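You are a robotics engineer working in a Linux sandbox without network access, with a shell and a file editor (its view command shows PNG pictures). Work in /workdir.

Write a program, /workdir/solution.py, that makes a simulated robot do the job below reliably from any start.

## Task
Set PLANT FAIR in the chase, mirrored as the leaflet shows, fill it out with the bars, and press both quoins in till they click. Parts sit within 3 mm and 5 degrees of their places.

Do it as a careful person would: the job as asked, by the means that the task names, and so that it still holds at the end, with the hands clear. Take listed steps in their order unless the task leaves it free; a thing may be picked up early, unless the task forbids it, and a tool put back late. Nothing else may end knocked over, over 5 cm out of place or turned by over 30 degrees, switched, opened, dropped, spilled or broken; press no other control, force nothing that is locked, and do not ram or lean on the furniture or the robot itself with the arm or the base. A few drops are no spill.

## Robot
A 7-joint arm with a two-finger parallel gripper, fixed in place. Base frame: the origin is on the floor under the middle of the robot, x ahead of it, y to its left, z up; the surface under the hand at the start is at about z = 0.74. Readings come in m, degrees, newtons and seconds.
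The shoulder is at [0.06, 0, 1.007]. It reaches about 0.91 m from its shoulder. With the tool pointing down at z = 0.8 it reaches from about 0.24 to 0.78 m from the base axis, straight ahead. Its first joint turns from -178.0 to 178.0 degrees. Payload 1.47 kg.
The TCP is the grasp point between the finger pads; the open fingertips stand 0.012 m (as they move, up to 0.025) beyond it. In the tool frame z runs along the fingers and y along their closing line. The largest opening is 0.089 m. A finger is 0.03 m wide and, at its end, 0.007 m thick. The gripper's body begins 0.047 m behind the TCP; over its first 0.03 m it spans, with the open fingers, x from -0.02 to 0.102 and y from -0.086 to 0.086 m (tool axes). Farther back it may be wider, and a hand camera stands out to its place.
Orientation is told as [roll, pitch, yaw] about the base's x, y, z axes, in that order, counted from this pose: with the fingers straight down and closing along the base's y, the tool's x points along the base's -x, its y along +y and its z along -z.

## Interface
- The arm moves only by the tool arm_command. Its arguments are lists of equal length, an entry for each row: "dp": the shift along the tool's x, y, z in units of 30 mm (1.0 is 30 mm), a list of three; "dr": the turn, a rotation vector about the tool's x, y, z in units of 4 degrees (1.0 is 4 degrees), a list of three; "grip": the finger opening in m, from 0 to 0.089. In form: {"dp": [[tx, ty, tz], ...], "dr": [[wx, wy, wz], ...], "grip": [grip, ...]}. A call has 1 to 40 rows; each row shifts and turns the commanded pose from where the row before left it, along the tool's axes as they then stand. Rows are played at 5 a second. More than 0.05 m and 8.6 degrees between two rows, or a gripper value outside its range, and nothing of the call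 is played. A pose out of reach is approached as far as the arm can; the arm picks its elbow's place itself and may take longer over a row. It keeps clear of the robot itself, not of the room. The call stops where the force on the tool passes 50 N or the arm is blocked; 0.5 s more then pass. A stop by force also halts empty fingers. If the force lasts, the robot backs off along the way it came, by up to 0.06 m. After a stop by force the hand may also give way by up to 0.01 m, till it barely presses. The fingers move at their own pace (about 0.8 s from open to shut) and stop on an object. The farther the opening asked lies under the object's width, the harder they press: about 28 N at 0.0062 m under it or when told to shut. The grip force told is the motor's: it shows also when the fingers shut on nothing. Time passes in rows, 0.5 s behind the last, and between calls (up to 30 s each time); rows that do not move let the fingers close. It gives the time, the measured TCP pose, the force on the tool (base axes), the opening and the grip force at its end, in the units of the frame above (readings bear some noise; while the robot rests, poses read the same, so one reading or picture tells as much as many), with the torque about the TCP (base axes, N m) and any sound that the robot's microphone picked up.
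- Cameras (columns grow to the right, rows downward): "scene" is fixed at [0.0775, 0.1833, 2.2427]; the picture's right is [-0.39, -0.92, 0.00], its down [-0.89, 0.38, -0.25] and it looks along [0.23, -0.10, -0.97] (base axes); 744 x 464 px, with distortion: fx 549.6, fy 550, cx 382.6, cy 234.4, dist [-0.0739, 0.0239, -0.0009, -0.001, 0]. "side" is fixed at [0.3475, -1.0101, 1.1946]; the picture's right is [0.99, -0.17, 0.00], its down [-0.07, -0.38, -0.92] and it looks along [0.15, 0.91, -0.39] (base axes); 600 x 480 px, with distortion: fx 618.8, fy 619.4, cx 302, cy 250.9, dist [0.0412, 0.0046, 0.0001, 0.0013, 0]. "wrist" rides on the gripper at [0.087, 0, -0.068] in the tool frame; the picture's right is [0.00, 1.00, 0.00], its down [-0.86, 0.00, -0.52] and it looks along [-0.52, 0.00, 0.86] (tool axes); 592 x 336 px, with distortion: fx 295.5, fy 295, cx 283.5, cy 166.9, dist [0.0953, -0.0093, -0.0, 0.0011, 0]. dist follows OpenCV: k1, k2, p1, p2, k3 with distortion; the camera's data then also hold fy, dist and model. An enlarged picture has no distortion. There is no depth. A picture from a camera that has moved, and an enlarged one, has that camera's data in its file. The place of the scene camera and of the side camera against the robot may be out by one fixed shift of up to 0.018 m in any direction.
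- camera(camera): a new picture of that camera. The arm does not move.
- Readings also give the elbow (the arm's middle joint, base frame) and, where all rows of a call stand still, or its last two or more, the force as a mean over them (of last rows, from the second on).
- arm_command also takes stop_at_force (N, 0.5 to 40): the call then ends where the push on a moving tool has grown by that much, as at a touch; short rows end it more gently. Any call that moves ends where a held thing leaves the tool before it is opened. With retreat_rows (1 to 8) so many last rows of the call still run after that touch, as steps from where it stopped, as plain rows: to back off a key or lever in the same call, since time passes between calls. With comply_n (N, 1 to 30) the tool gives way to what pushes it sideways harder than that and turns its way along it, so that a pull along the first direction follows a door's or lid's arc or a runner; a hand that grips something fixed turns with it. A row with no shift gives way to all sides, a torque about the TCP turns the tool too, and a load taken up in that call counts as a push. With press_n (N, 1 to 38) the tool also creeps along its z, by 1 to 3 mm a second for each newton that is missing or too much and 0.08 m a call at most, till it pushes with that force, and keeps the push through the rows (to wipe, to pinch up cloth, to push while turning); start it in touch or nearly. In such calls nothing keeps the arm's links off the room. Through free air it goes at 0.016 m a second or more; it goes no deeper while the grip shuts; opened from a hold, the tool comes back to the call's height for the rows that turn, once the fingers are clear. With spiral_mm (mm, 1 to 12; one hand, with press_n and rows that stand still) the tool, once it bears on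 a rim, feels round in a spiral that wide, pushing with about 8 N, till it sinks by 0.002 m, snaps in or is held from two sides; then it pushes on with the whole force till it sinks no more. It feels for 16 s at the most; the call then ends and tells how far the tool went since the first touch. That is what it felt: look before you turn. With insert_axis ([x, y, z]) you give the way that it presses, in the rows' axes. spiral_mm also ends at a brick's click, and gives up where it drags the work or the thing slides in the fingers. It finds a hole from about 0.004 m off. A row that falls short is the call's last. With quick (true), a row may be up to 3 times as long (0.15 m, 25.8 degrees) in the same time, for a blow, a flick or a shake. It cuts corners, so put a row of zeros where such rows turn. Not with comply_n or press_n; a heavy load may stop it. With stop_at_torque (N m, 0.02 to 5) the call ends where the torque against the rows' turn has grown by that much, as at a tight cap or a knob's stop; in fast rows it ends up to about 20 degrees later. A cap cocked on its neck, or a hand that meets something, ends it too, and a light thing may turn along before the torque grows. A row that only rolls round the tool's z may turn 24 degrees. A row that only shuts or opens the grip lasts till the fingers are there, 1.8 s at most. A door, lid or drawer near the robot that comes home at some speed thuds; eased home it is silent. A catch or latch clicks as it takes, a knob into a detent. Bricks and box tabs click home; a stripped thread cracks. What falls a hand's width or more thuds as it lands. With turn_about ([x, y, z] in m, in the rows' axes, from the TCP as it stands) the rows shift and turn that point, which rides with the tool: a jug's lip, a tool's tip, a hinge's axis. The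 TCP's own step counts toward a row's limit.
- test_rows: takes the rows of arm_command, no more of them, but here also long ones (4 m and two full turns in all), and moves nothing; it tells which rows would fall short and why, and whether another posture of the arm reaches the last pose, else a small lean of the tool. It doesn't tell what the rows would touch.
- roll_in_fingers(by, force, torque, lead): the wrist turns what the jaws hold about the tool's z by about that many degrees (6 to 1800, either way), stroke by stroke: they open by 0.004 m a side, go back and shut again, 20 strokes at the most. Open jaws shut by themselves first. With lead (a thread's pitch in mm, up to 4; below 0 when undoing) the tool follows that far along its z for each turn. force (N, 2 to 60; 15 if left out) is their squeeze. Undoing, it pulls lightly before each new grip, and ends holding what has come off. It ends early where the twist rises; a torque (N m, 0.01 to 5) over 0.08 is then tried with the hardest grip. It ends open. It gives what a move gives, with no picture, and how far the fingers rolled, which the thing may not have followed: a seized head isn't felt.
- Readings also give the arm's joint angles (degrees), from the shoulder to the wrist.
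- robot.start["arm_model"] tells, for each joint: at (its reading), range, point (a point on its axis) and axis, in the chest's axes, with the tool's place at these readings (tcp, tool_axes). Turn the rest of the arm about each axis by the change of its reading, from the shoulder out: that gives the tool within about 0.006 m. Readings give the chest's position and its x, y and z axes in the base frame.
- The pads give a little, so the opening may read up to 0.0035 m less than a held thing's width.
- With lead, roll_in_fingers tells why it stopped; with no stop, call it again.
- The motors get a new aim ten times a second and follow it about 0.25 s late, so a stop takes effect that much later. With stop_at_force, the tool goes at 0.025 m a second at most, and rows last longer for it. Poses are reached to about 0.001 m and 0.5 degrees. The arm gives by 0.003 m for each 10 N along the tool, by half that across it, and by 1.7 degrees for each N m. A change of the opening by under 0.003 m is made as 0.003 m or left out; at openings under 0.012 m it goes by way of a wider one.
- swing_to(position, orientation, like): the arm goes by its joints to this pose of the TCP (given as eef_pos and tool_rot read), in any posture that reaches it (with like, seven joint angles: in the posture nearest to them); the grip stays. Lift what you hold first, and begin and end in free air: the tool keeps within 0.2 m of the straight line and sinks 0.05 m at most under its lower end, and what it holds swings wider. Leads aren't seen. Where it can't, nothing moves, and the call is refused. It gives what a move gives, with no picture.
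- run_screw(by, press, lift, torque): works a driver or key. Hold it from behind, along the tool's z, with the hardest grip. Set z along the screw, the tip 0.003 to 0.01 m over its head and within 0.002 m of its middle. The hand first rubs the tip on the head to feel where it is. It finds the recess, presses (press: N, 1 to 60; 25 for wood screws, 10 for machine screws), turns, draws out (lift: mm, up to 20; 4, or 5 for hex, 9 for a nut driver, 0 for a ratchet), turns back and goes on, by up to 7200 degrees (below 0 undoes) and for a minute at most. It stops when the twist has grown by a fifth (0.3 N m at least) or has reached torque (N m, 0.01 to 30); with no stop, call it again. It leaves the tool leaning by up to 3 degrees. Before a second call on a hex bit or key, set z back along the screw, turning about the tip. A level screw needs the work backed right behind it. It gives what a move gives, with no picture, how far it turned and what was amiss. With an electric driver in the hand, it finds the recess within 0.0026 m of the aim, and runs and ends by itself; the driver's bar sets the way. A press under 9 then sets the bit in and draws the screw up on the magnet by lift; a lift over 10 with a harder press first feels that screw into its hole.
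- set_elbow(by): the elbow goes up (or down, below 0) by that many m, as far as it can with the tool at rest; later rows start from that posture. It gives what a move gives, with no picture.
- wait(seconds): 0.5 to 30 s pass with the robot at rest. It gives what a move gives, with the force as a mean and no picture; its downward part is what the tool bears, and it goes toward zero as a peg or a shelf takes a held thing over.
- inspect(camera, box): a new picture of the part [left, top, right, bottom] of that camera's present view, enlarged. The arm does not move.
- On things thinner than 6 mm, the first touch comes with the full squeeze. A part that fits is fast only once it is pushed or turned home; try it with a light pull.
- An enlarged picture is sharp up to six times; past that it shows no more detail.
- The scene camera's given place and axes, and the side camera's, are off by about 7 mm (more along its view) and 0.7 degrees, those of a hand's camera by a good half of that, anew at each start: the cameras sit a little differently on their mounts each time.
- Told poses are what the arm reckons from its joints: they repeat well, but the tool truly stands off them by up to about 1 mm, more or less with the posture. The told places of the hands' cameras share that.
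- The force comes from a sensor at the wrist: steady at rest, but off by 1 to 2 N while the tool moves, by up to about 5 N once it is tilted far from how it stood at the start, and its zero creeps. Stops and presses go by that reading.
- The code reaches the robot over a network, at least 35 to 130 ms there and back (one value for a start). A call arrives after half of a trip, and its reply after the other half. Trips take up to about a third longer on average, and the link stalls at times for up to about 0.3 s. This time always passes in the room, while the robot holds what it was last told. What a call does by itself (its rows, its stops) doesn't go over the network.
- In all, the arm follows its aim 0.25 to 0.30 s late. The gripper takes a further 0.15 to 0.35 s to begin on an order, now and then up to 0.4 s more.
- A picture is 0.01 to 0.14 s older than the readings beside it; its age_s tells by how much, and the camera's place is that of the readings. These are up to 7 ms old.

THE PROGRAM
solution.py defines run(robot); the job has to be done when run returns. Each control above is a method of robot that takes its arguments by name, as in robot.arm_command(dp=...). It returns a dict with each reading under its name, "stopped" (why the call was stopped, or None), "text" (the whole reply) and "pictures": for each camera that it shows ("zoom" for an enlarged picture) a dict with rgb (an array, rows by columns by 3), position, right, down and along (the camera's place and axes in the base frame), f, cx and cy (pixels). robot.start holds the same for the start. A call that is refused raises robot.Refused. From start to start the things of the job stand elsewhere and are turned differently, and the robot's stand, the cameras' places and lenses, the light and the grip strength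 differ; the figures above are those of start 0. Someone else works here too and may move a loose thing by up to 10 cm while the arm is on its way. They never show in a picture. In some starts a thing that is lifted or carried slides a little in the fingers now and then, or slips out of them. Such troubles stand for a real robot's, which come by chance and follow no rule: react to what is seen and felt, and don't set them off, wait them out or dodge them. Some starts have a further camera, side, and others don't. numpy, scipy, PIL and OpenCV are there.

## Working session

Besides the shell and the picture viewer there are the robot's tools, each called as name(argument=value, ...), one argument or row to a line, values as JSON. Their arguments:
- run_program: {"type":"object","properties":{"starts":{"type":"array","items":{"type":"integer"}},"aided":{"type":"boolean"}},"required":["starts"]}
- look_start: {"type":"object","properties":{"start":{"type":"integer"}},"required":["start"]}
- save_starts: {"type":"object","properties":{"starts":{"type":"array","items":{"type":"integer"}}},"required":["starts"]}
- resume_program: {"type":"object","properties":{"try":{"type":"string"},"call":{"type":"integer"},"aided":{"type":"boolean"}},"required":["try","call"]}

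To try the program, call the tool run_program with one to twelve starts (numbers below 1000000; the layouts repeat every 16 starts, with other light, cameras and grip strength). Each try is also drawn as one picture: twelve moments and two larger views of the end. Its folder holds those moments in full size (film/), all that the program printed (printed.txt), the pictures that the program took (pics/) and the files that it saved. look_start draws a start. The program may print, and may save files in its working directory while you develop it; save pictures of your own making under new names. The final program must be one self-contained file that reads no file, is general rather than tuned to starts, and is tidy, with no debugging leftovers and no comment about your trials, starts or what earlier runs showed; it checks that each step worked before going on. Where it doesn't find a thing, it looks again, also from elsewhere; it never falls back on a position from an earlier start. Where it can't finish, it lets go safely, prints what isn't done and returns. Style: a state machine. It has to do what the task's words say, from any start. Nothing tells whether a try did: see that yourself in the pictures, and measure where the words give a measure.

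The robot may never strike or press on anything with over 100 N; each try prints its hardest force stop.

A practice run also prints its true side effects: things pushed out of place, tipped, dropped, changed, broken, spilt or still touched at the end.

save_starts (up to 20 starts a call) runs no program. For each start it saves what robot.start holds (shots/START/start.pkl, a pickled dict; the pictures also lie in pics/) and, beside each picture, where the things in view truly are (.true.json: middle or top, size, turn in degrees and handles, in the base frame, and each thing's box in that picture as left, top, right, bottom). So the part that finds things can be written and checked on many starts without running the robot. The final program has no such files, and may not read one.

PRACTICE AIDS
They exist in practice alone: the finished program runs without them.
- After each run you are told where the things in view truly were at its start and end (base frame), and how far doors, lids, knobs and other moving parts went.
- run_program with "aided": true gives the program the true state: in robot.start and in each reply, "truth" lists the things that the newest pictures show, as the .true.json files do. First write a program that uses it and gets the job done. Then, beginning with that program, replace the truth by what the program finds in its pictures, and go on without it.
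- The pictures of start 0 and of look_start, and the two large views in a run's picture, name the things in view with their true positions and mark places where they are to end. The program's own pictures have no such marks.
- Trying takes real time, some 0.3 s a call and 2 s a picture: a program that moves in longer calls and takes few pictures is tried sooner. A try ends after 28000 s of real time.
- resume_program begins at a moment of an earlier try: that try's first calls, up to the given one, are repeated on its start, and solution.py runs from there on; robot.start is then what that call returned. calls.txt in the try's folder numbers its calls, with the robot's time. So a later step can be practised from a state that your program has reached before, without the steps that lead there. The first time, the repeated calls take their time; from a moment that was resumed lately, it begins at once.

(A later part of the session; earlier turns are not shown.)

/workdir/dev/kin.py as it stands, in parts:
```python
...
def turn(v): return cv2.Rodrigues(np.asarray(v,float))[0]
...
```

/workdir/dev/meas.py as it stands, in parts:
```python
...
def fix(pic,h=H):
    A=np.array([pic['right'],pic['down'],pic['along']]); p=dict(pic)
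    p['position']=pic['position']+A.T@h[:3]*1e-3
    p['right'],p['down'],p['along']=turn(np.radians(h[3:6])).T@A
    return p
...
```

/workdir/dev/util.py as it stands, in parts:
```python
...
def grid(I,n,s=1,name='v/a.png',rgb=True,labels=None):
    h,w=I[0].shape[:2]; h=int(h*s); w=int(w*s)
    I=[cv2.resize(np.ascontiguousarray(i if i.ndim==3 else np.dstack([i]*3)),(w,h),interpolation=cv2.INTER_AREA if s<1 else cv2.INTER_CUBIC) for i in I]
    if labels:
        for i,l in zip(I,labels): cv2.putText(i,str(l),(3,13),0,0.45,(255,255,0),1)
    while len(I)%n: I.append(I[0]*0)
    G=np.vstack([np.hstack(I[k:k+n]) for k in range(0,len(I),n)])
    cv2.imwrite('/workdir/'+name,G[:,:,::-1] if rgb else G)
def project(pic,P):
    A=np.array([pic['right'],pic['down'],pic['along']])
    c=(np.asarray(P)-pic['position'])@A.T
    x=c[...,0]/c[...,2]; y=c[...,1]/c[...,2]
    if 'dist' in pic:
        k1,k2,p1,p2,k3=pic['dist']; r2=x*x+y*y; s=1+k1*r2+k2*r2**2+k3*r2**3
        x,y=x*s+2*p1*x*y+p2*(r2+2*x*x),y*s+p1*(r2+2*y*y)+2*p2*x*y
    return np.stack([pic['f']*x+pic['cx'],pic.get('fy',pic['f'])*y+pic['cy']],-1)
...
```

```bash
cd /workdir && ls && ls dev runs && cat dev/kin.py dev/arm0.py dev/util.py && tail -40 solution.py
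```

```text
dev
pics
runs
shots
solution.py
start0
v
dev:
X1.pkl
arm0.py
ba1.py
ba2.py
blocks.pkl
kin.py
m2.py
meas.py
util.py

runs:
002_start1
003_start1
004_start1
005_start1
006_start1
007_start1
008_start0
008_start1
008_start2
008_start3
008_start4
008_start5
008_start6
008_start7
import numpy as np, cv2
from scipy.spatial.transform import Rotation as Rot
DOWN=np.diag([-1.,1,-1])
def rot(rpy): return Rot.from_euler('xyz',rpy,degrees=True).as_matrix()@DOWN
def turn(v): return cv2.Rodrigues(np.asarray(v,float))[0]
def turn_of(R): return Rot.from_matrix(R).as_rotvec()
def pose(yaw,tilt=0.,toward=0.):
    """fingers lean by tilt toward the bearing 'toward'"""
    t=np.radians(toward)
    return turn(np.radians(tilt)*np.array([np.sin(t),-np.cos(t),0]))@rot([0,0,yaw])
class Kin:
    def __init__(s,start):
        m=start['arm_model']; C=np.array(start['chest axes']).T; c=np.array(start['chest position'])
        s.q0=np.radians(m['at']); s.lim=np.radians(m['range'])
        s.pt=np.array(m['point'])+c; s.ax=np.array(m['axis']); s.ax/=np.linalg.norm(s.ax,axis=1)[:,None]
        s.tcp=np.array(m['tcp'])+c; s.R=rot(start['tool_rot'])
    def fk(s,q):
        R=np.eye(3); t=np.zeros(3); P=[];A=[]
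        for i in range(7):
            P.append(R@s.pt[i]+t); A.append(R@s.ax[i])
            Ri=turn(s.ax[i]*(q[i]-s.q0[i]))
            t=t+R@(s.pt[i]-Ri@s.pt[i]); R=R@Ri
        return R@s.tcp+t,R@s.R,np.array(P),np.array(A)
    def ik(s,p,R,q,it=60):
        q=np.array(q,float)
        for _ in range(it):
            pp,RR,P,A=s.fk(q)
            e=np.r_[p-pp,0.3*turn_of(R@RR.T)]
            J=np.vstack([np.cross(A,pp-P).T,0.3*A.T])
            Ji=J.T@np.linalg.inv(J@J.T+1e-4*np.eye(6))
            dq=Ji@e+(np.eye(7)-Ji@J)@(np.array([0,0,-q[2],0,0,0,0])*0.5)
            dq*=min(1,0.4/np.abs(dq).max())
            q=np.clip(q+dq,s.lim[:,0],s.lim[:,1])
            if np.abs(dq).max()<1e-4: break
        return q,np.linalg.norm(e)
import pickle
class Arm:
    def __init__(s,robot):
        s.r=robot; s.k=Kin(robot.start); s.g=0.089; s.log=[]; s.take(robot.start); s.sync()
    def take(s,r,tag=''):
        s.last=r; s.pos=np.array(r['eef_pos']); s.Rm=rot(r['tool_rot']); s.q=np.radians(r['joint angles'])
        if tag: print(tag,r['time'],r['eef_pos'],r['tool_rot'],'F',r['force'],'M',r['moment'],'w',r['gripper_width'],r['finger_force'],'q',r['joint angles'],r['stopped'],[ (k,v) for k,v in r.items() if k not in ('stopped','text','time','eef_pos','tool_rot','force','moment','gripper_width','finger_force','joint angles','elbow',"joints allow a turn about the tool's z of",'chest position','chest axes','truth','pictures','arm_model')])
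        return r
    def sync(s): s.p=s.pos.copy(); s.R=s.Rm.copy()
    def swing(s,p,R):
        b=np.arctan2(p[1],p[0]-0.06)
        q,e=s.k.ik(np.array(p),R,[b,0.3,0,1.8,0,0.9,0])
        r=s.r.swing_to(position=list(map(float,p)),orientation=Rot.from_matrix(R@DOWN).as_euler('xyz',degrees=True).tolist(),like=np.degrees(q).tolist())
        s.take(r,'swing'); s.p=np.array(p,float); s.R=R
    def go(s,p=None,R=None,g=None,step=0.04,rest=2,**kw):
        g=s.g if g is None else g
        p=s.p if p is None else np.array(p,float); R=s.R if R is None else R
        rv=turn_of(s.R.T@R)
        n=int(max(1,np.ceil(np.linalg.norm(p-s.p)/step),np.ceil(np.degrees(np.linalg.norm(rv))/8)))
        dp=[];dr=[];Rc=s.R
        for i in range(n):
            dp.append((Rc.T@(p-s.p)/n/0.03).tolist()); dr.append((np.degrees(rv)/n/4).tolist())
            Rc=Rc@turn(rv/n)
        dp+=[[0,0,0]]*rest; dr+=[[0,0,0]]*rest
        r=s.take(s.r.arm_command(dp=dp,dr=dr,grip=[g]*len(dp),**kw),'go %s'%np.round(p,4))
        s.p=p;s.R=R;s.g=g
        if r['stopped'] or any('reach' in k for k in r): s.sync()
        return r
    def pic(s,tag,box=None,cam='wrist'):
        r=s.r.camera(camera=cam) if box is None else s.r.inspect(camera=cam,box=list(box))
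        p=list(r['pictures'].values())[0]
        s.log.append(dict(tag=tag,pic=p,pos=s.pos,R=s.Rm,q=s.q,w=s.last['gripper_width']))
        return p
    def save(s): pickle.dump(s.log,open('log.pkl','wb'))
CAM=np.array([0.087,0,-0.068]); ALONG=np.array([-0.517,0,0.856])
def view(target,yaw,dist,tilt=0,toward=0):
    R=pose(yaw,tilt,toward)
    return np.array(target)-R@(ALONG*dist+CAM),R
import pickle,cv2,numpy as np
def grid(I,n,s=1,name='v/a.png',rgb=True,labels=None):
    h,w=I[0].shape[:2]; h=int(h*s); w=int(w*s)
    I=[cv2.resize(np.ascontiguousarray(i if i.ndim==3 else np.dstack([i]*3)),(w,h),interpolation=cv2.INTER_AREA if s<1 else cv2.INTER_CUBIC) for i in I]
    if labels:
        for i,l in zip(I,labels): cv2.putText(i,str(l),(3,13),0,0.45,(255,255,0),1)
    while len(I)%n: I.append(I[0]*0)
    G=np.vstack([np.hstack(I[k:k+n]) for k in range(0,len(I),n)])
    cv2.imwrite('/workdir/'+name,G[:,:,::-1] if rgb else G)
def project(pic,P):
    A=np.array([pic['right'],pic['down'],pic['along']])
    c=(np.asarray(P)-pic['position'])@A.T
    x=c[...,0]/c[...,2]; y=c[...,1]/c[...,2]
    if 'dist' in pic:
        k1,k2,p1,p2,k3=pic['dist']; r2=x*x+y*y; s=1+k1*r2+k2*r2**2+k3*r2**3
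        x,y=x*s+2*p1*x*y+p2*(r2+2*x*x),y*s+p1*(r2+2*y*y)+2*p2*x*y
    return np.stack([pic['f']*x+pic['cx'],pic.get('fy',pic['f'])*y+pic['cy']],-1)
def rect(pic,c,z,half,res):
    """top view: up=+x, left=+y"""
    hx,hy=half
    X,Y=np.meshgrid(c[0]-np.arange(-hx,hx,res),c[1]-np.arange(-hy,hy,res),indexing='ij')
    uv=project(pic,np.stack([X,Y,X*0+z],-1)).astype('float32')
    return cv2.remap(pic['rgb'],uv[...,0],uv[...,1],cv2.INTER_LINEAR)
import json
def truth(i):
    T={}
    for c in ['scene','wrist','side']:
        j=json.load(open(f'/workdir/shots/{i}/pics/000_{c}.true.json'))
        for k,v in j.items():
            if isinstance(v,list):
                for e in v: T[(e['name'],tuple(e['centre']))]=e
    return list(T.values())
        s.take(r,'swing'); s.p=np.array(p,float); s.R=R
    def go(s,p=None,R=None,g=None,step=0.04,rest=2,**kw):
        g=s.g if g is None else g
        p=s.p if p is None else np.array(p,float); R=s.R if R is None else R
        rv=turn_of(s.R.T@R)
        n=int(max(1,np.ceil(np.linalg.norm(p-s.p)/step),np.ceil(np.degrees(np.linalg.norm(rv))/8)))
        dp=[];dr=[];Rc=s.R
        for i in range(n):
            dp.append((Rc.T@(p-s.p)/n/0.03).tolist()); dr.append((np.degrees(rv)/n/4).tolist())
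            Rc=Rc@turn(rv/n)
        dp+=[[0,0,0]]*rest; dr+=[[0,0,0]]*rest
        r=s.take(s.r.arm_command(dp=dp,dr=dr,grip=[g]*len(dp),**kw),'go %s'%np.round(p,4))
        s.p=p;s.R=R;s.g=g
        if r['stopped'] or any('reach' in k for k in r): s.sync()
        return r
    def pic(s,tag,box=None,cam='wrist'):
        r=s.r.camera(camera=cam) if box is None else s.r.inspect(camera=cam,box=list(box))
        p=list(r['pictures'].values())[0]
        s.log.append(dict(tag=tag,pic=p,pos=s.pos,R=s.Rm,q=s.q,w=s.last['gripper_width']))
        return p
    def save(s): pickle.dump(s.log,open('log.pkl','wb'))
CAM=np.array([0.087,0,-0.068]); ALONG=np.array([-0.517,0,0.856])
def view(target,yaw,dist,tilt=0,toward=0):
    R=pose(yaw,tilt,toward)
    return np.array(target)-R@(ALONG*dist+CAM),R
def run(robot):
    a=Arm(robot); first=True
    for r,b in ((0.34,0),(0.34,38),(0.66,42),(0.66,14),(0.66,-14),(0.66,-42),(0.34,-38)):
        c=[0.06+r*np.cos(np.radians(b)),r*np.sin(np.radians(b)),0.74]
        p,R=view(c,180+b,0.5,31,b)
        if first: a.swing(p,R); first=False
        a.go(p,R,rest=3)
        a.pic('survey',[86,0,482,225])
    c=np.array([0.6,0,0.764])
    for yaw,d,t,to in ((180,0.36,31,0),(90,0.3,0,0),(180,0.3,-8,0),(270,0.3,0,0)):
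        p,R=view(c,yaw,d,t,to)
        a.go(p,R,rest=3)
        a.pic('chase',[60,0,510,255])
    a.save()
    print('\n'*3+'.'*1500)
```

```bash
cd /workdir && cat dev/ba2.py && cat dev/meas.py && ls runs/008_start0 runs/008_start0/pics
```

```text
import sys; sys.path.insert(0,'dev')
from util import *; from kin import *
from scipy.optimize import least_squares
from scipy.ndimage import map_coordinates, gaussian_filter
np.set_printoptions(precision=3,suppress=True,linewidth=200)
L=pickle.load(open('runs/006_start1/log.pkl','rb'))
def fix(pic,h):
    A=np.array([pic['right'],pic['down'],pic['along']]); p=dict(pic)
    p['position']=pic['position']+A.T@h[:3]*1e-3
    B=turn(np.radians(h[3:6])).T@A
    p['right'],p['down'],p['along']=B
    return p
names='cx cy yaw zt zb hx hy oxh oxf oyl oyr fa fb fd ra rb rd la lb lc ld'.split()
g0=dict(cx=603,cy=-16,yaw=0,zt=764,zb=747,hx=70.5,hy=93,oxh=98,oxf=98,oyl=121,oyr=121,fa=40,fb=-40,fd=17,ra=28,rb=-27,rd=17,la=91,lb=77,lc=25,ld=-25)
def segs(g):
    hx,hy=g['hx'],g['hy']
    c=[(hx,hy),(hx,-hy),(g['ra'],-hy),(g['ra'],-hy-g['rd']),(g['rb'],-hy-g['rd']),(g['rb'],-hy),(-hx,-hy),(-hx,g['fb']),(-hx-g['fd'],g['fb']),(-hx-g['fd'],g['fa']),(-hx,g['fa']),(-hx,hy)]
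    o=[(g['oxh'],g['oyl']),(g['oxh'],-g['oyr']),(-g['oxf'],-g['oyr']),(-g['oxf'],g['oyl'])]
    l=[(g['la'],g['lc']),(g['la'],g['ld']),(g['lb'],g['ld']),(g['lb'],g['lc'])]
    S=[]
    for P,z in ((c,g['zt']),(c,g['zb']),(o,g['zt']),(l,g['zt'])):
        S+=[[(*P[i],z),(*P[(i+1)%len(P)],z)] for i in range(len(P))]
    S=np.array(S,float)@turn([0,0,np.radians(g['yaw'])]).T+[g['cx'],g['cy'],0]
    return S*1e-3
g0=dict(cx=604.8,cy=-9.9,yaw=0.1,zt=764,zb=748,hx=70.25,hy=92.75,oxh=96.3,oxf=96.3,oyl=118.8,oyr=118.8,fa=40.5,fb=-40.5,fd=17,ra=27.5,rb=-27.5,rd=17,la=90.6,lb=76.2,lc=25.2,ld=-25.2)
X=np.r_[-3.66,3.587,-0.191,0.165,-0.358,-0.112,[g0[n] for n in names]]
ids=list(range(1,24,2))
G={i:gaussian_filter(L[i]['pic']['rgb'].astype(float).mean(2),1.0) for i in ids}
for it,rad in enumerate((2.5,2,1.5,1.0,1.0,0.7)):
    obs=[]; S=segs(dict(zip(names,X[6:])))
    for i in ids:
        p=fix(L[i]['pic'],X[:6]); C=p['position']
        for k,(a,b) in enumerate(S):
            d=b-a; ln=np.linalg.norm(d); nin=np.array([d[1],-d[0],0])/ln
            if 12<=k<24 and (C-a)@nin<0.03: continue
            if k<12 and abs((C-a)@nin)<0.03 and (C-a)@nin>0: continue
            for t in np.linspace(0.004/ln,1-0.004/ln,max(2,int(ln/0.005))):
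                P=a+t*d; uv=project(p,P); e=project(p,P+d/ln*1e-3)-uv; n=np.array([e[1],-e[0]])/np.linalg.norm(e)
                R=max(2,rad*1e-3*p['f']/np.linalg.norm(P-C))
                if not (R+3<uv[0]<G[i].shape[1]-R-3 and R+3<uv[1]<G[i].shape[0]-R-3): continue
                s=np.arange(-R-.5,R+.6,0.25); v=map_coordinates(G[i],(uv+s[:,None]*n)[:,::-1].T,order=3,prefilter=False); gr=np.abs(np.gradient(v))*4
                j=gr.argmax()
                if j<2 or j>len(s)-3 or gr[j]<2: continue
                o=s[j]+0.25*0.5*(gr[j-1]-gr[j+1])/(gr[j-1]-2*gr[j]+gr[j+1]-1e-9)
                obs.append((i,k,t,*(uv+o*n),*n,np.linalg.norm(P-C)/p['f']*1e3))
    obs=np.array(obs)
    def res(X):
        S=segs(dict(zip(names,X[6:]))); r=np.zeros(len(obs))
        for i in ids:
            m=obs[:,0]==i; o=obs[m]; k=o[:,1].astype(int)
            P=S[k,0]+(S[k,1]-S[k,0])*o[:,2:3]
            r[m]=((project(fix(L[i]['pic'],X[:6]),P)-o[:,3:5])*o[:,5:7]).sum(1)*o[:,7]
        return np.r_[r,X[:3]/30,X[3:6]/3]
    f=least_squares(res,X,loss='cauchy',f_scale=0.2); X=f.x
    if it>3: print(len(obs),np.median(np.abs(f.fun)),X[:6],{n:round(float(v),2) for n,v in zip(names,X[6:])})
r=f.fun[:len(obs)]
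for i in ids: print(i,round(np.median(np.abs(r[obs[:,0]==i])),2),end='; ')
pickle.dump(X,open('dev/X1.pkl','wb'))

print()
g=dict(zip(names,X[6:])); S=segs(g)
for i in range(24):
    p=fix(L[i]['pic'],X[:6]); C=p['position']; im=gaussian_filter(L[i]['pic']['rgb'].astype(float).mean(2),0.7); O=[]
    for k,(a,b) in enumerate(S):
        d=b-a; ln=np.linalg.norm(d); nin=np.array([d[1],-d[0],0])/ln
        if 12<=k<24 and (C-a)@nin<0.03: continue
        if k<12 and abs((C-a)@nin)<0.03 and (C-a)@nin>0: continue
        for t in np.linspace(0.004/ln,1-0.004/ln,max(2,int(ln/0.005))):
            P=a+t*d; uv=project(p,P); e=project(p,P+d/ln*1e-3)-uv; n=np.array([e[1],-e[0]])/np.linalg.norm(e); R=3
            if not (R+3<uv[0]<im.shape[1]-R-3 and R+3<uv[1]<im.shape[0]-R-3): continue
            s=np.arange(-R-.5,R+.6,0.25); v=map_coordinates(im,(uv+s[:,None]*n)[:,::-1].T,order=3,prefilter=False); gr=np.abs(np.gradient(v))*4
            j=gr.argmax()
            if j<2 or j>len(s)-3 or gr[j]<2: continue
            o=s[j]+0.25*0.5*(gr[j-1]-gr[j+1])/(gr[j-1]-2*gr[j]+gr[j+1]-1e-9)
            O.append((*P,*(uv+o*n),*n))
    O=np.array(O)
    f=least_squares(lambda h:((project(p,O[:,:3])+h-O[:,3:5])*O[:,5:7]).sum(1),np.zeros(2),loss='cauchy',f_scale=0.3)
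    f2=least_squares(lambda h:((project(fix(p,h),O[:,:3])-O[:,3:5])*O[:,5:7]).sum(1),np.zeros(6),loss='cauchy',f_scale=0.3)
    print(i,round(p['f']),f.x,round(np.median(np.abs(f.fun)),2),f2.x,round(np.median(np.abs(f2.fun)),2))
import sys; sys.path.insert(0,'dev')
from util import *; from kin import *
from scipy.optimize import least_squares
from scipy.ndimage import map_coordinates, gaussian_filter
np.set_printoptions(precision=2,suppress=True,linewidth=200)
L=pickle.load(open('runs/006_start1/log.pkl','rb'))
H=np.array([-2.529,3.802,5.736,0.287,-0.615,0.04])
def fix(pic,h=H):
    A=np.array([pic['right'],pic['down'],pic['along']]); p=dict(pic)
    p['position']=pic['position']+A.T@h[:3]*1e-3
    p['right'],p['down'],p['along']=turn(np.radians(h[3:6])).T@A
    return p
def back(p,uv,z):
    uv=np.asarray(uv,float); d=((uv[...,0:1]-p['cx'])/p['f'])*p['right']+((uv[...,1:2]-p['cy'])/p['f'])*p['down']+p['along']
    return p['position']+d*((z-p['position'][2])/d[...,2:3])
def boxedges(lo,hi):
    E=[]
    for ax in range(3):
        u,v=[k for k in range(3) if k!=ax]
        for su in (0,1):
            for sv in (0,1):
                a=np.array(lo,float); a[u]=(lo,hi)[su][u]; a[v]=(lo,hi)[sv][v]; b=a.copy(); b[ax]=hi[ax]
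                E.append([a,b,np.eye(3)[u]*(2*su-1),np.eye(3)[v]*(2*sv-1)])
    return E
def fit(pics,model,x,rads=(2,1.2,0.8,0.5,0.4),prior=None,hide=None):
    G=[gaussian_filter(p['rgb'].astype(float),(1,1,0)) for p in pics]
    for rad in rads:
        obs=[]; E=model(x)
        for i,p in enumerate(pics):
            C=p['position']
            for k,(a,b,n1,n2) in enumerate(E):
                v=(C-a)/np.linalg.norm(C-a); d=b-a; ln=np.linalg.norm(d)
                top=max(n1[2],n2[2])>0.9
                if not top and max(n1@v,n2@v)<0.2: continue
                if not top and abs(d[2])<1e-6 and min(n1[2],n2[2])>-0.9: continue
                for t in np.linspace(0.1,0.9,max(3,int(ln/0.002))):
                    P=a+t*d
                    if hide and hide(x,k,P,C): continue
                    uv=project(p,P); e=project(p,P+d/ln*1e-3)-uv; n=np.array([e[1],-e[0]])/np.linalg.norm(e)
                    R=max(2,rad*1e-3*p['f']/np.linalg.norm(P-C))
                    if not (R+3<uv[0]<G[i].shape[1]-R-3 and R+3<uv[1]<G[i].shape[0]-R-3): continue
                    s=np.arange(-R-.5,R+.6,0.25); vv=np.array([map_coordinates(G[i][...,c],(uv+s[:,None]*n)[:,::-1].T,order=3,prefilter=False) for c in range(3)]); gr=np.linalg.norm(np.gradient(vv,axis=1),axis=0)*4
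                    j=gr.argmax()
                    if j<2 or j>len(s)-3 or gr[j]<3: continue
                    o=s[j]+0.25*0.5*(gr[j-1]-gr[j+1])/(gr[j-1]-2*gr[j]+gr[j+1]-1e-9)
                    obs.append((i,k,t,*(uv+o*n),*n,np.linalg.norm(P-C)/p['f']*1e3))
        obs=np.array(obs); x0=x.copy()
        def res(x):
            S=np.array(model(x)); r=np.zeros(len(obs))
            for i,p in enumerate(pics):
                m=obs[:,0]==i; o=obs[m]; k=o[:,1].astype(int)
                r[m]=((project(p,S[k,0]+(S[k,1]-S[k,0])*o[:,2:3])-o[:,3:5])*o[:,5:7]).sum(1)*o[:,7]
            return np.r_[r,(x-x0)*0.05]
        f=least_squares(res,x,loss='cauchy',f_scale=0.15); x=f.x
    return x,np.median(np.abs(f.fun))
def place(E,x,y,yaw):
    R=turn([0,0,np.radians(yaw)]); E=np.array(E)@R.T; E[:,:2]=(E[:,:2]+[x,y,740])*1e-3; return E
def blob(p,z):
    im=p['rgb'].astype(float); m=((im[...,0]-im[...,1])>-3).astype('uint8')
    m=cv2.morphologyEx(m,cv2.MORPH_OPEN,np.ones((5,5)))
    cs=[c for c in cv2.findContours(m,cv2.RETR_EXTERNAL,cv2.CHAIN_APPROX_NONE)[0] if cv2.contourArea(c)>3000]
    c=min(cs,key=lambda c:np.linalg.norm(c.mean((0,1))-[300,170]))
    (x,y),(w,h),a=cv2.minAreaRect((back(p,c[:,0],z)[:,:2]*1e3).astype('float32'))
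    return (x,y,a,w,h) if w>h else (x,y,a+90,h,w)
def draw(p,E):
    im=p['rgb'].copy()
    for e in E: cv2.line(im,*[tuple((project(p,q)*16).astype(int)) for q in e[:2]],(255,0,255),1,cv2.LINE_AA,4)
    return im
if __name__=='__main__':
    out=[]
    for ids,ln in ((range(24,28),80),(range(28,32),54)):
        pics=[fix(L[i]['pic']) for i in ids]
        x,y,a,w,h=blob(pics[2],0.756); print(x,y,a,w,h)
        best=None
        for a in (a,a+180):
            def model(x): return place(boxedges([-x[3]/2,-x[4]/2,0],[x[3]/2,x[4]/2,x[5]])+boxedges([-x[6]/2,x[4]/2,x[8]],[x[6]/2,x[4]/2+x[7],x[9]]),*x[:3])
            c=np.array([x,y])-2*np.array([-np.sin(np.radians(a)),np.cos(np.radians(a))])
            X,r=fit(pics,model,np.array([*c,a,ln,16,16.5,32,4,3,13.]),hide=lambda x,k,P,C: k>=12 and (k-12 in (0,1) or False))
            print(X,r)
            if best is None or r<best[1]: best=X,r,model(X)
        out+=[draw(p,best[2]) for p in pics]
    grid(out,4,0.64)
    res={}
    for i,w in zip(range(32,56,2),(27,31,33,23,28,21,29,14,33,24,21,25)):
        pics=[fix(L[k]['pic']) for k in (i,i+1)]
        try: x,y,a,_,_=blob(pics[0],0.76)
        except Exception: continue
        def model(x): return place(boxedges([-x[3]/2,-x[4]/2,0],[x[3]/2,x[4]/2,x[5]]),*x[:3])
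        X,r=fit(pics,model,np.array([x,y,a,42,w,20.5]),rads=(1,0.8,0.5,0.4)); print(L[i]['tag'],X,r); res[i]=X
    pickle.dump(res,open('dev/blocks.pkl','wb'))
runs/008_start0:
calls.txt
film
film.png
log.pkl
pics
printed.txt
solution.py

runs/008_start0/pics:
000_scene.json
000_scene.png
000_side.json
000_side.png
000_wrist.json
000_wrist.png
003_zoom.json
003_zoom.png
006_zoom.json
006_zoom.png
009_zoom.json
009_zoom.png
011_zoom.json
011_zoom.png
014_zoom.json
014_zoom.png
016_zoom.json
016_zoom.png
019_zoom.json
019_zoom.png
021_zoom.json
021_zoom.png
024_zoom.json
024_zoom.png
026_zoom.json
026_zoom.png
029_zoom.json
029_zoom.png
```

```bash
cd /workdir && cat > /tmp/a.py <<'E'
import sys; sys.path.insert(0,'dev')
from util import *
L=pickle.load(open('runs/008_start0/log.pkl','rb'))
print([ (l['tag'],l['pic']['rgb'].shape,round(l['pic']['f'])) for l in L])
print({k:(v if k!='rgb' else 0) for k,v in L[0]['pic'].items()})
grid([l['pic']['rgb'] for l in L],3,0.9)
E
python3 /tmp/a.py
```

```text
[('survey', (335, 592, 3), 448), ('survey', (335, 592, 3), 448), ('survey', (335, 592, 3), 448), ('survey', (335, 592, 3), 448), ('survey', (335, 592, 3), 448), ('survey', (335, 592, 3), 448), ('survey', (335, 592, 3), 448), ('chase', (335, 592, 3), 395), ('chase', (335, 592, 3), 395), ('chase', (335, 592, 3), 395), ('chase', (335, 592, 3), 395)]
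{'position': array([0.4023, 0.0015, 1.241 ]), 'right': array([ 5.0e-04, -1.0e+00,  2.9e-03]), 'down': array([-1.0e+00, -5.0e-04,  4.1e-03]), 'along': array([-0.0041, -0.0029, -1.    ]), 'f': 448.3, 'cx': 295.7, 'cy': 246.6, 'age_s': 0.052, 'rgb': 0}
```

View /workdir/v/a.png

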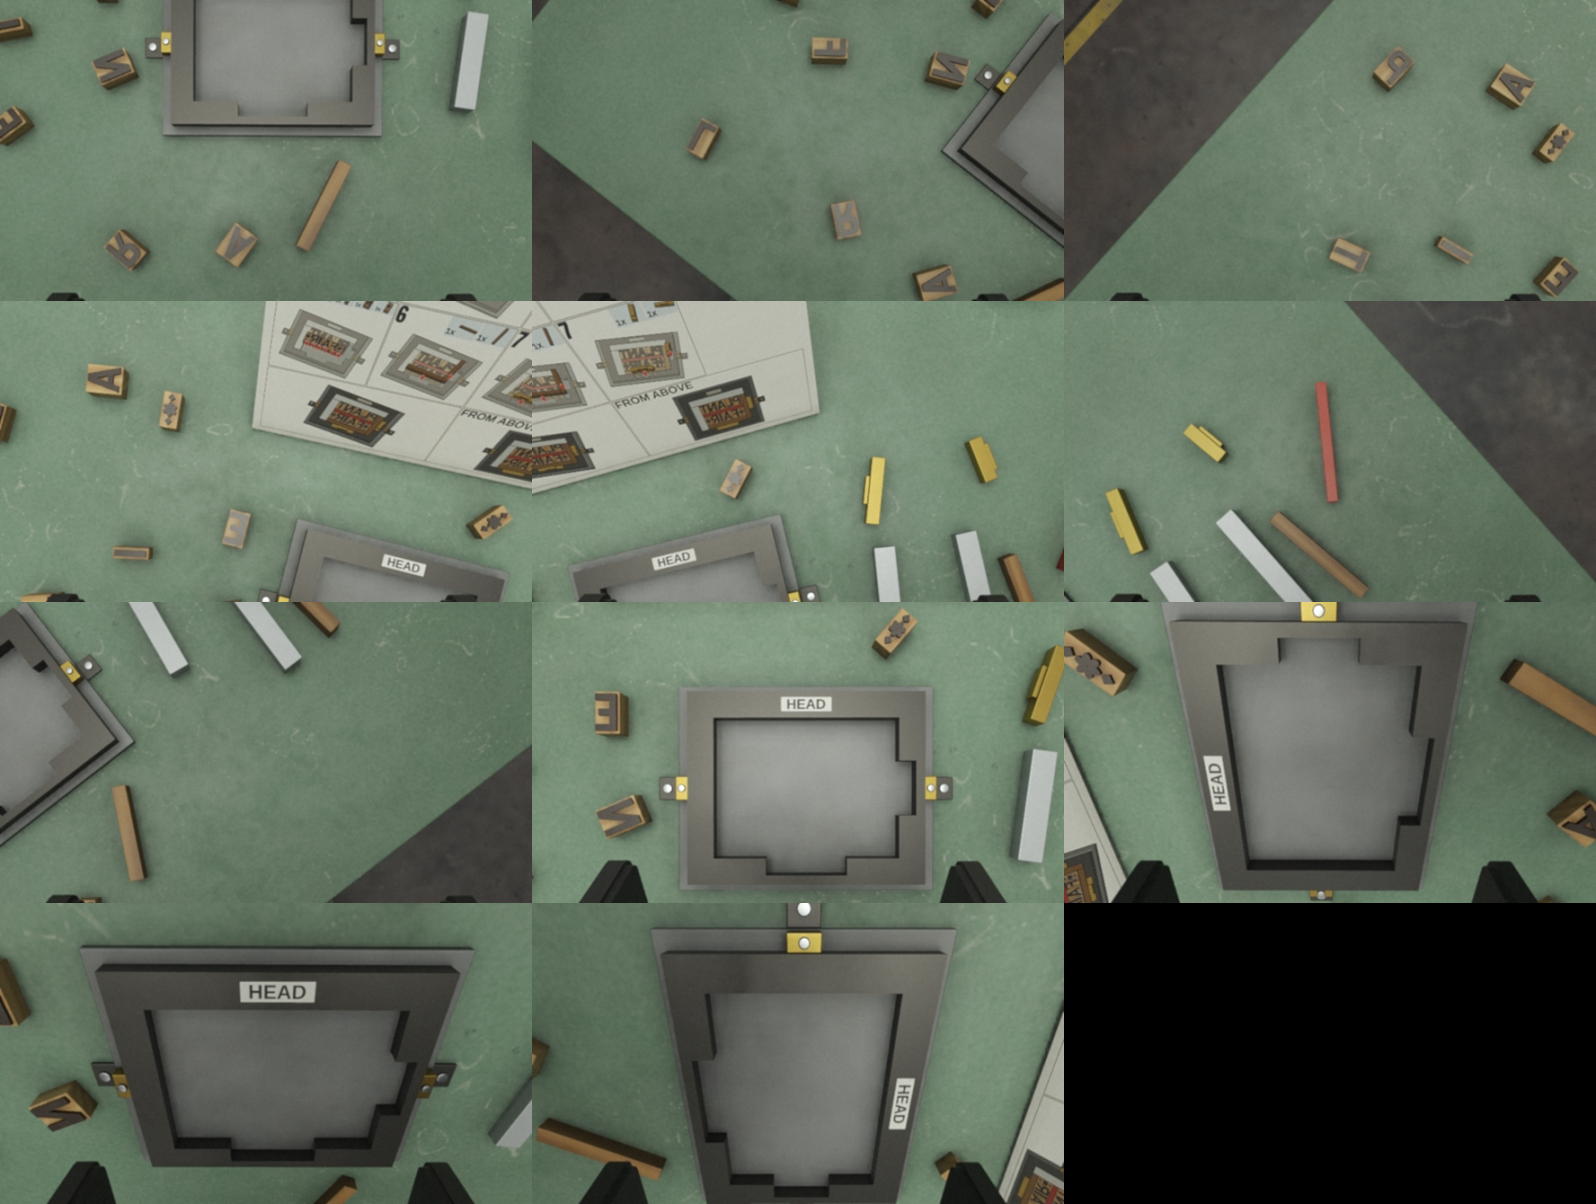

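View /workdir/start0/pics/000_scene.png

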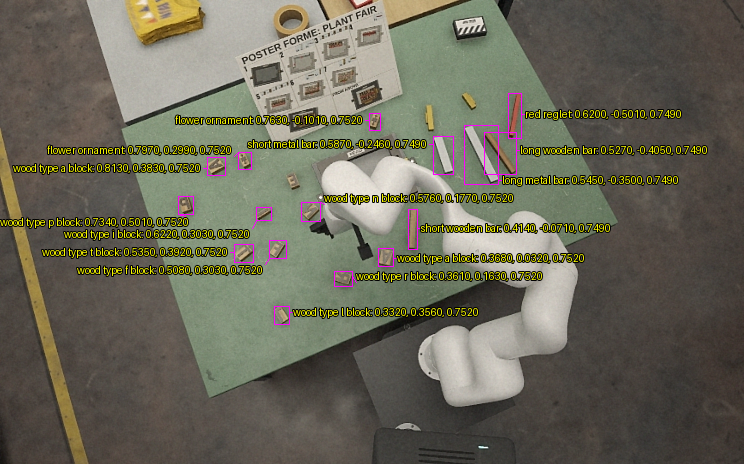

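```bash
cd /workdir && cat > dev/glyph.py <<'E'
import sys; sys.path.insert(0,'dev')
from meas import *
B=pickle.load(open('dev/blocks.pkl','rb'))
names='T N A L P * R I A F * E'.split()
out=[];out2=[]
res=0.15
for n,i in zip(names,range(32,56,2)):
    if i not in B: continue
    X=B[i]; print(n,X)
    R=turn([0,0,np.radians(X[2])])
    U,V=np.meshgrid(np.arange(24,-24,-res),np.arange(19,-19,-res),indexing='ij')
    for k,o in ((i,out),(i+1,out2)):
        p=fix(L[k]['pic'])
        P=(np.stack([U,V,U*0+23.3],-1)@R.T+[X[0],X[1],740])*1e-3
        uv=project(p,P).astype('float32')
        o.append(cv2.remap(p['rgb'],uv[...,0],uv[...,1],cv2.INTER_CUBIC))
grid(out[:6]+out2[:6]+out[6:]+out2[6:],6)
E
python3 dev/glyph.py; python3 -c "import cv2,scipy,numpy;print(cv2.__version__,scipy.__version__,numpy.__version__)"
```

```text
T [346.84 147.13 166.7   41.81  26.56  19.18]
N [440.84 302.7   13.05  41.86  30.76  17.92]
A [739.69  45.88 128.68  41.66  32.58  19.56]
L [530.56 339.92 160.71  41.82  22.44  18.87]
P [434.92 411.02  81.94  41.41  27.34  18.67]
* [783.17 362.43 112.13  41.65  20.41  18.23]
R [376.   332.17 119.71  41.74  28.5   19.06]
I [519.71 204.08  10.54  41.73  13.51  17.93]
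A [567.78 502.75 133.37  41.51  32.32  19.61]
F [596.52 219.66  43.54  41.73  23.78  18.57]
* [430.07 118.17  22.89  44.56  21.74   9.33]
E [680.89 189.54 180.17  41.71  24.46  19.01]
4.12.0 1.16.1 2.3.5
```

View /workdir/v/a.png

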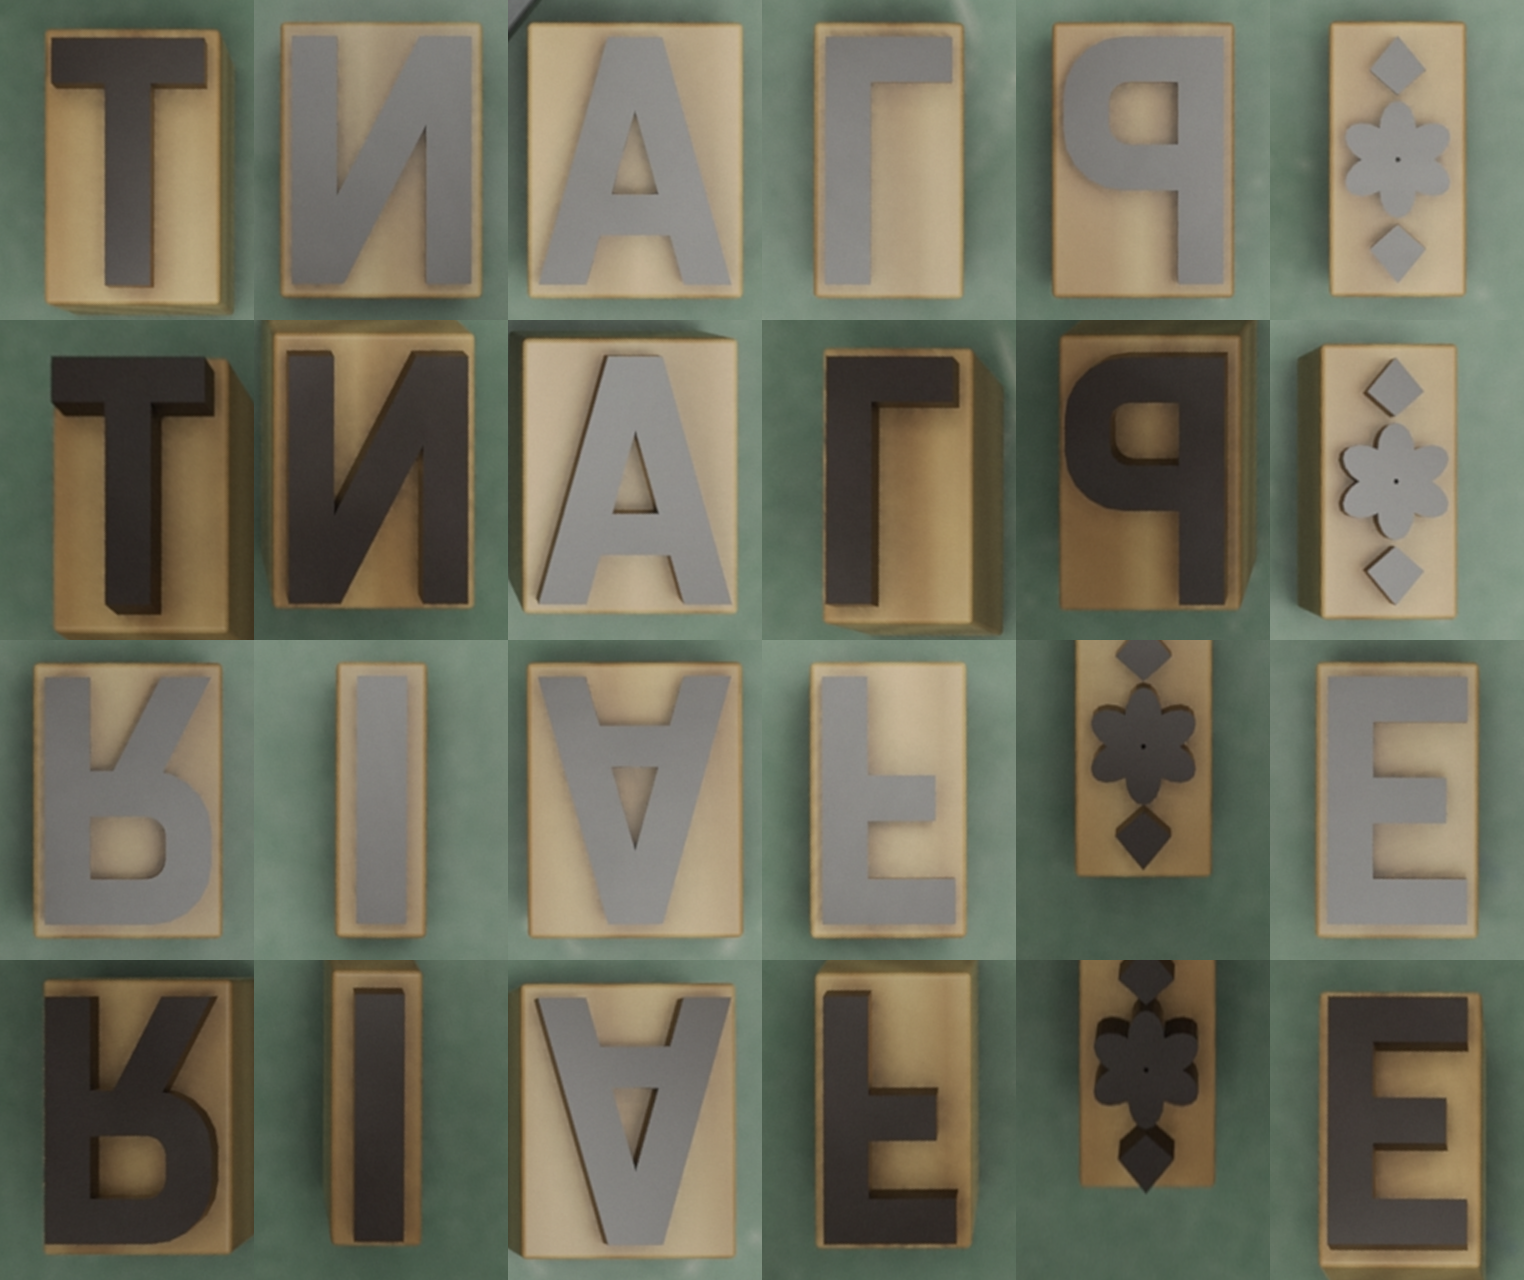

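```bash
cd /workdir && cat > /tmp/a.py <<'E'
import sys; sys.path.insert(0,'dev')
from util import *
out=[]
for s in range(8):
    L=pickle.load(open(f'runs/008_start{s}/log.pkl','rb'))
    X,Y=np.meshgrid(np.arange(1.0,0.2,-0.001),np.arange(0.8,-0.8,-0.001),indexing='ij')
    P=np.stack([X,Y,X*0+0.759],-1)
    best=np.full(X.shape,9.); M=np.zeros(X.shape+(3,),'uint8')
    for l in L[:7]:
        p=l['pic']; uv=project(p,P).astype('float32')
        ok=(uv[...,0]>1)&(uv[...,0]<590)&(uv[...,1]>1)&(uv[...,1]<322)
        d=np.hypot(X-p['position'][0],Y-p['position'][1]); d[~ok]=99
        im=cv2.remap(p['rgb'],uv[...,0],uv[...,1],cv2.INTER_LINEAR)
        m=d<best; M[m]=im[m]; best[m]=d[m]
    out.append(M)
grid(out,2,0.52)
E
python3 /tmp/a.py
```

```text
(no output)
```

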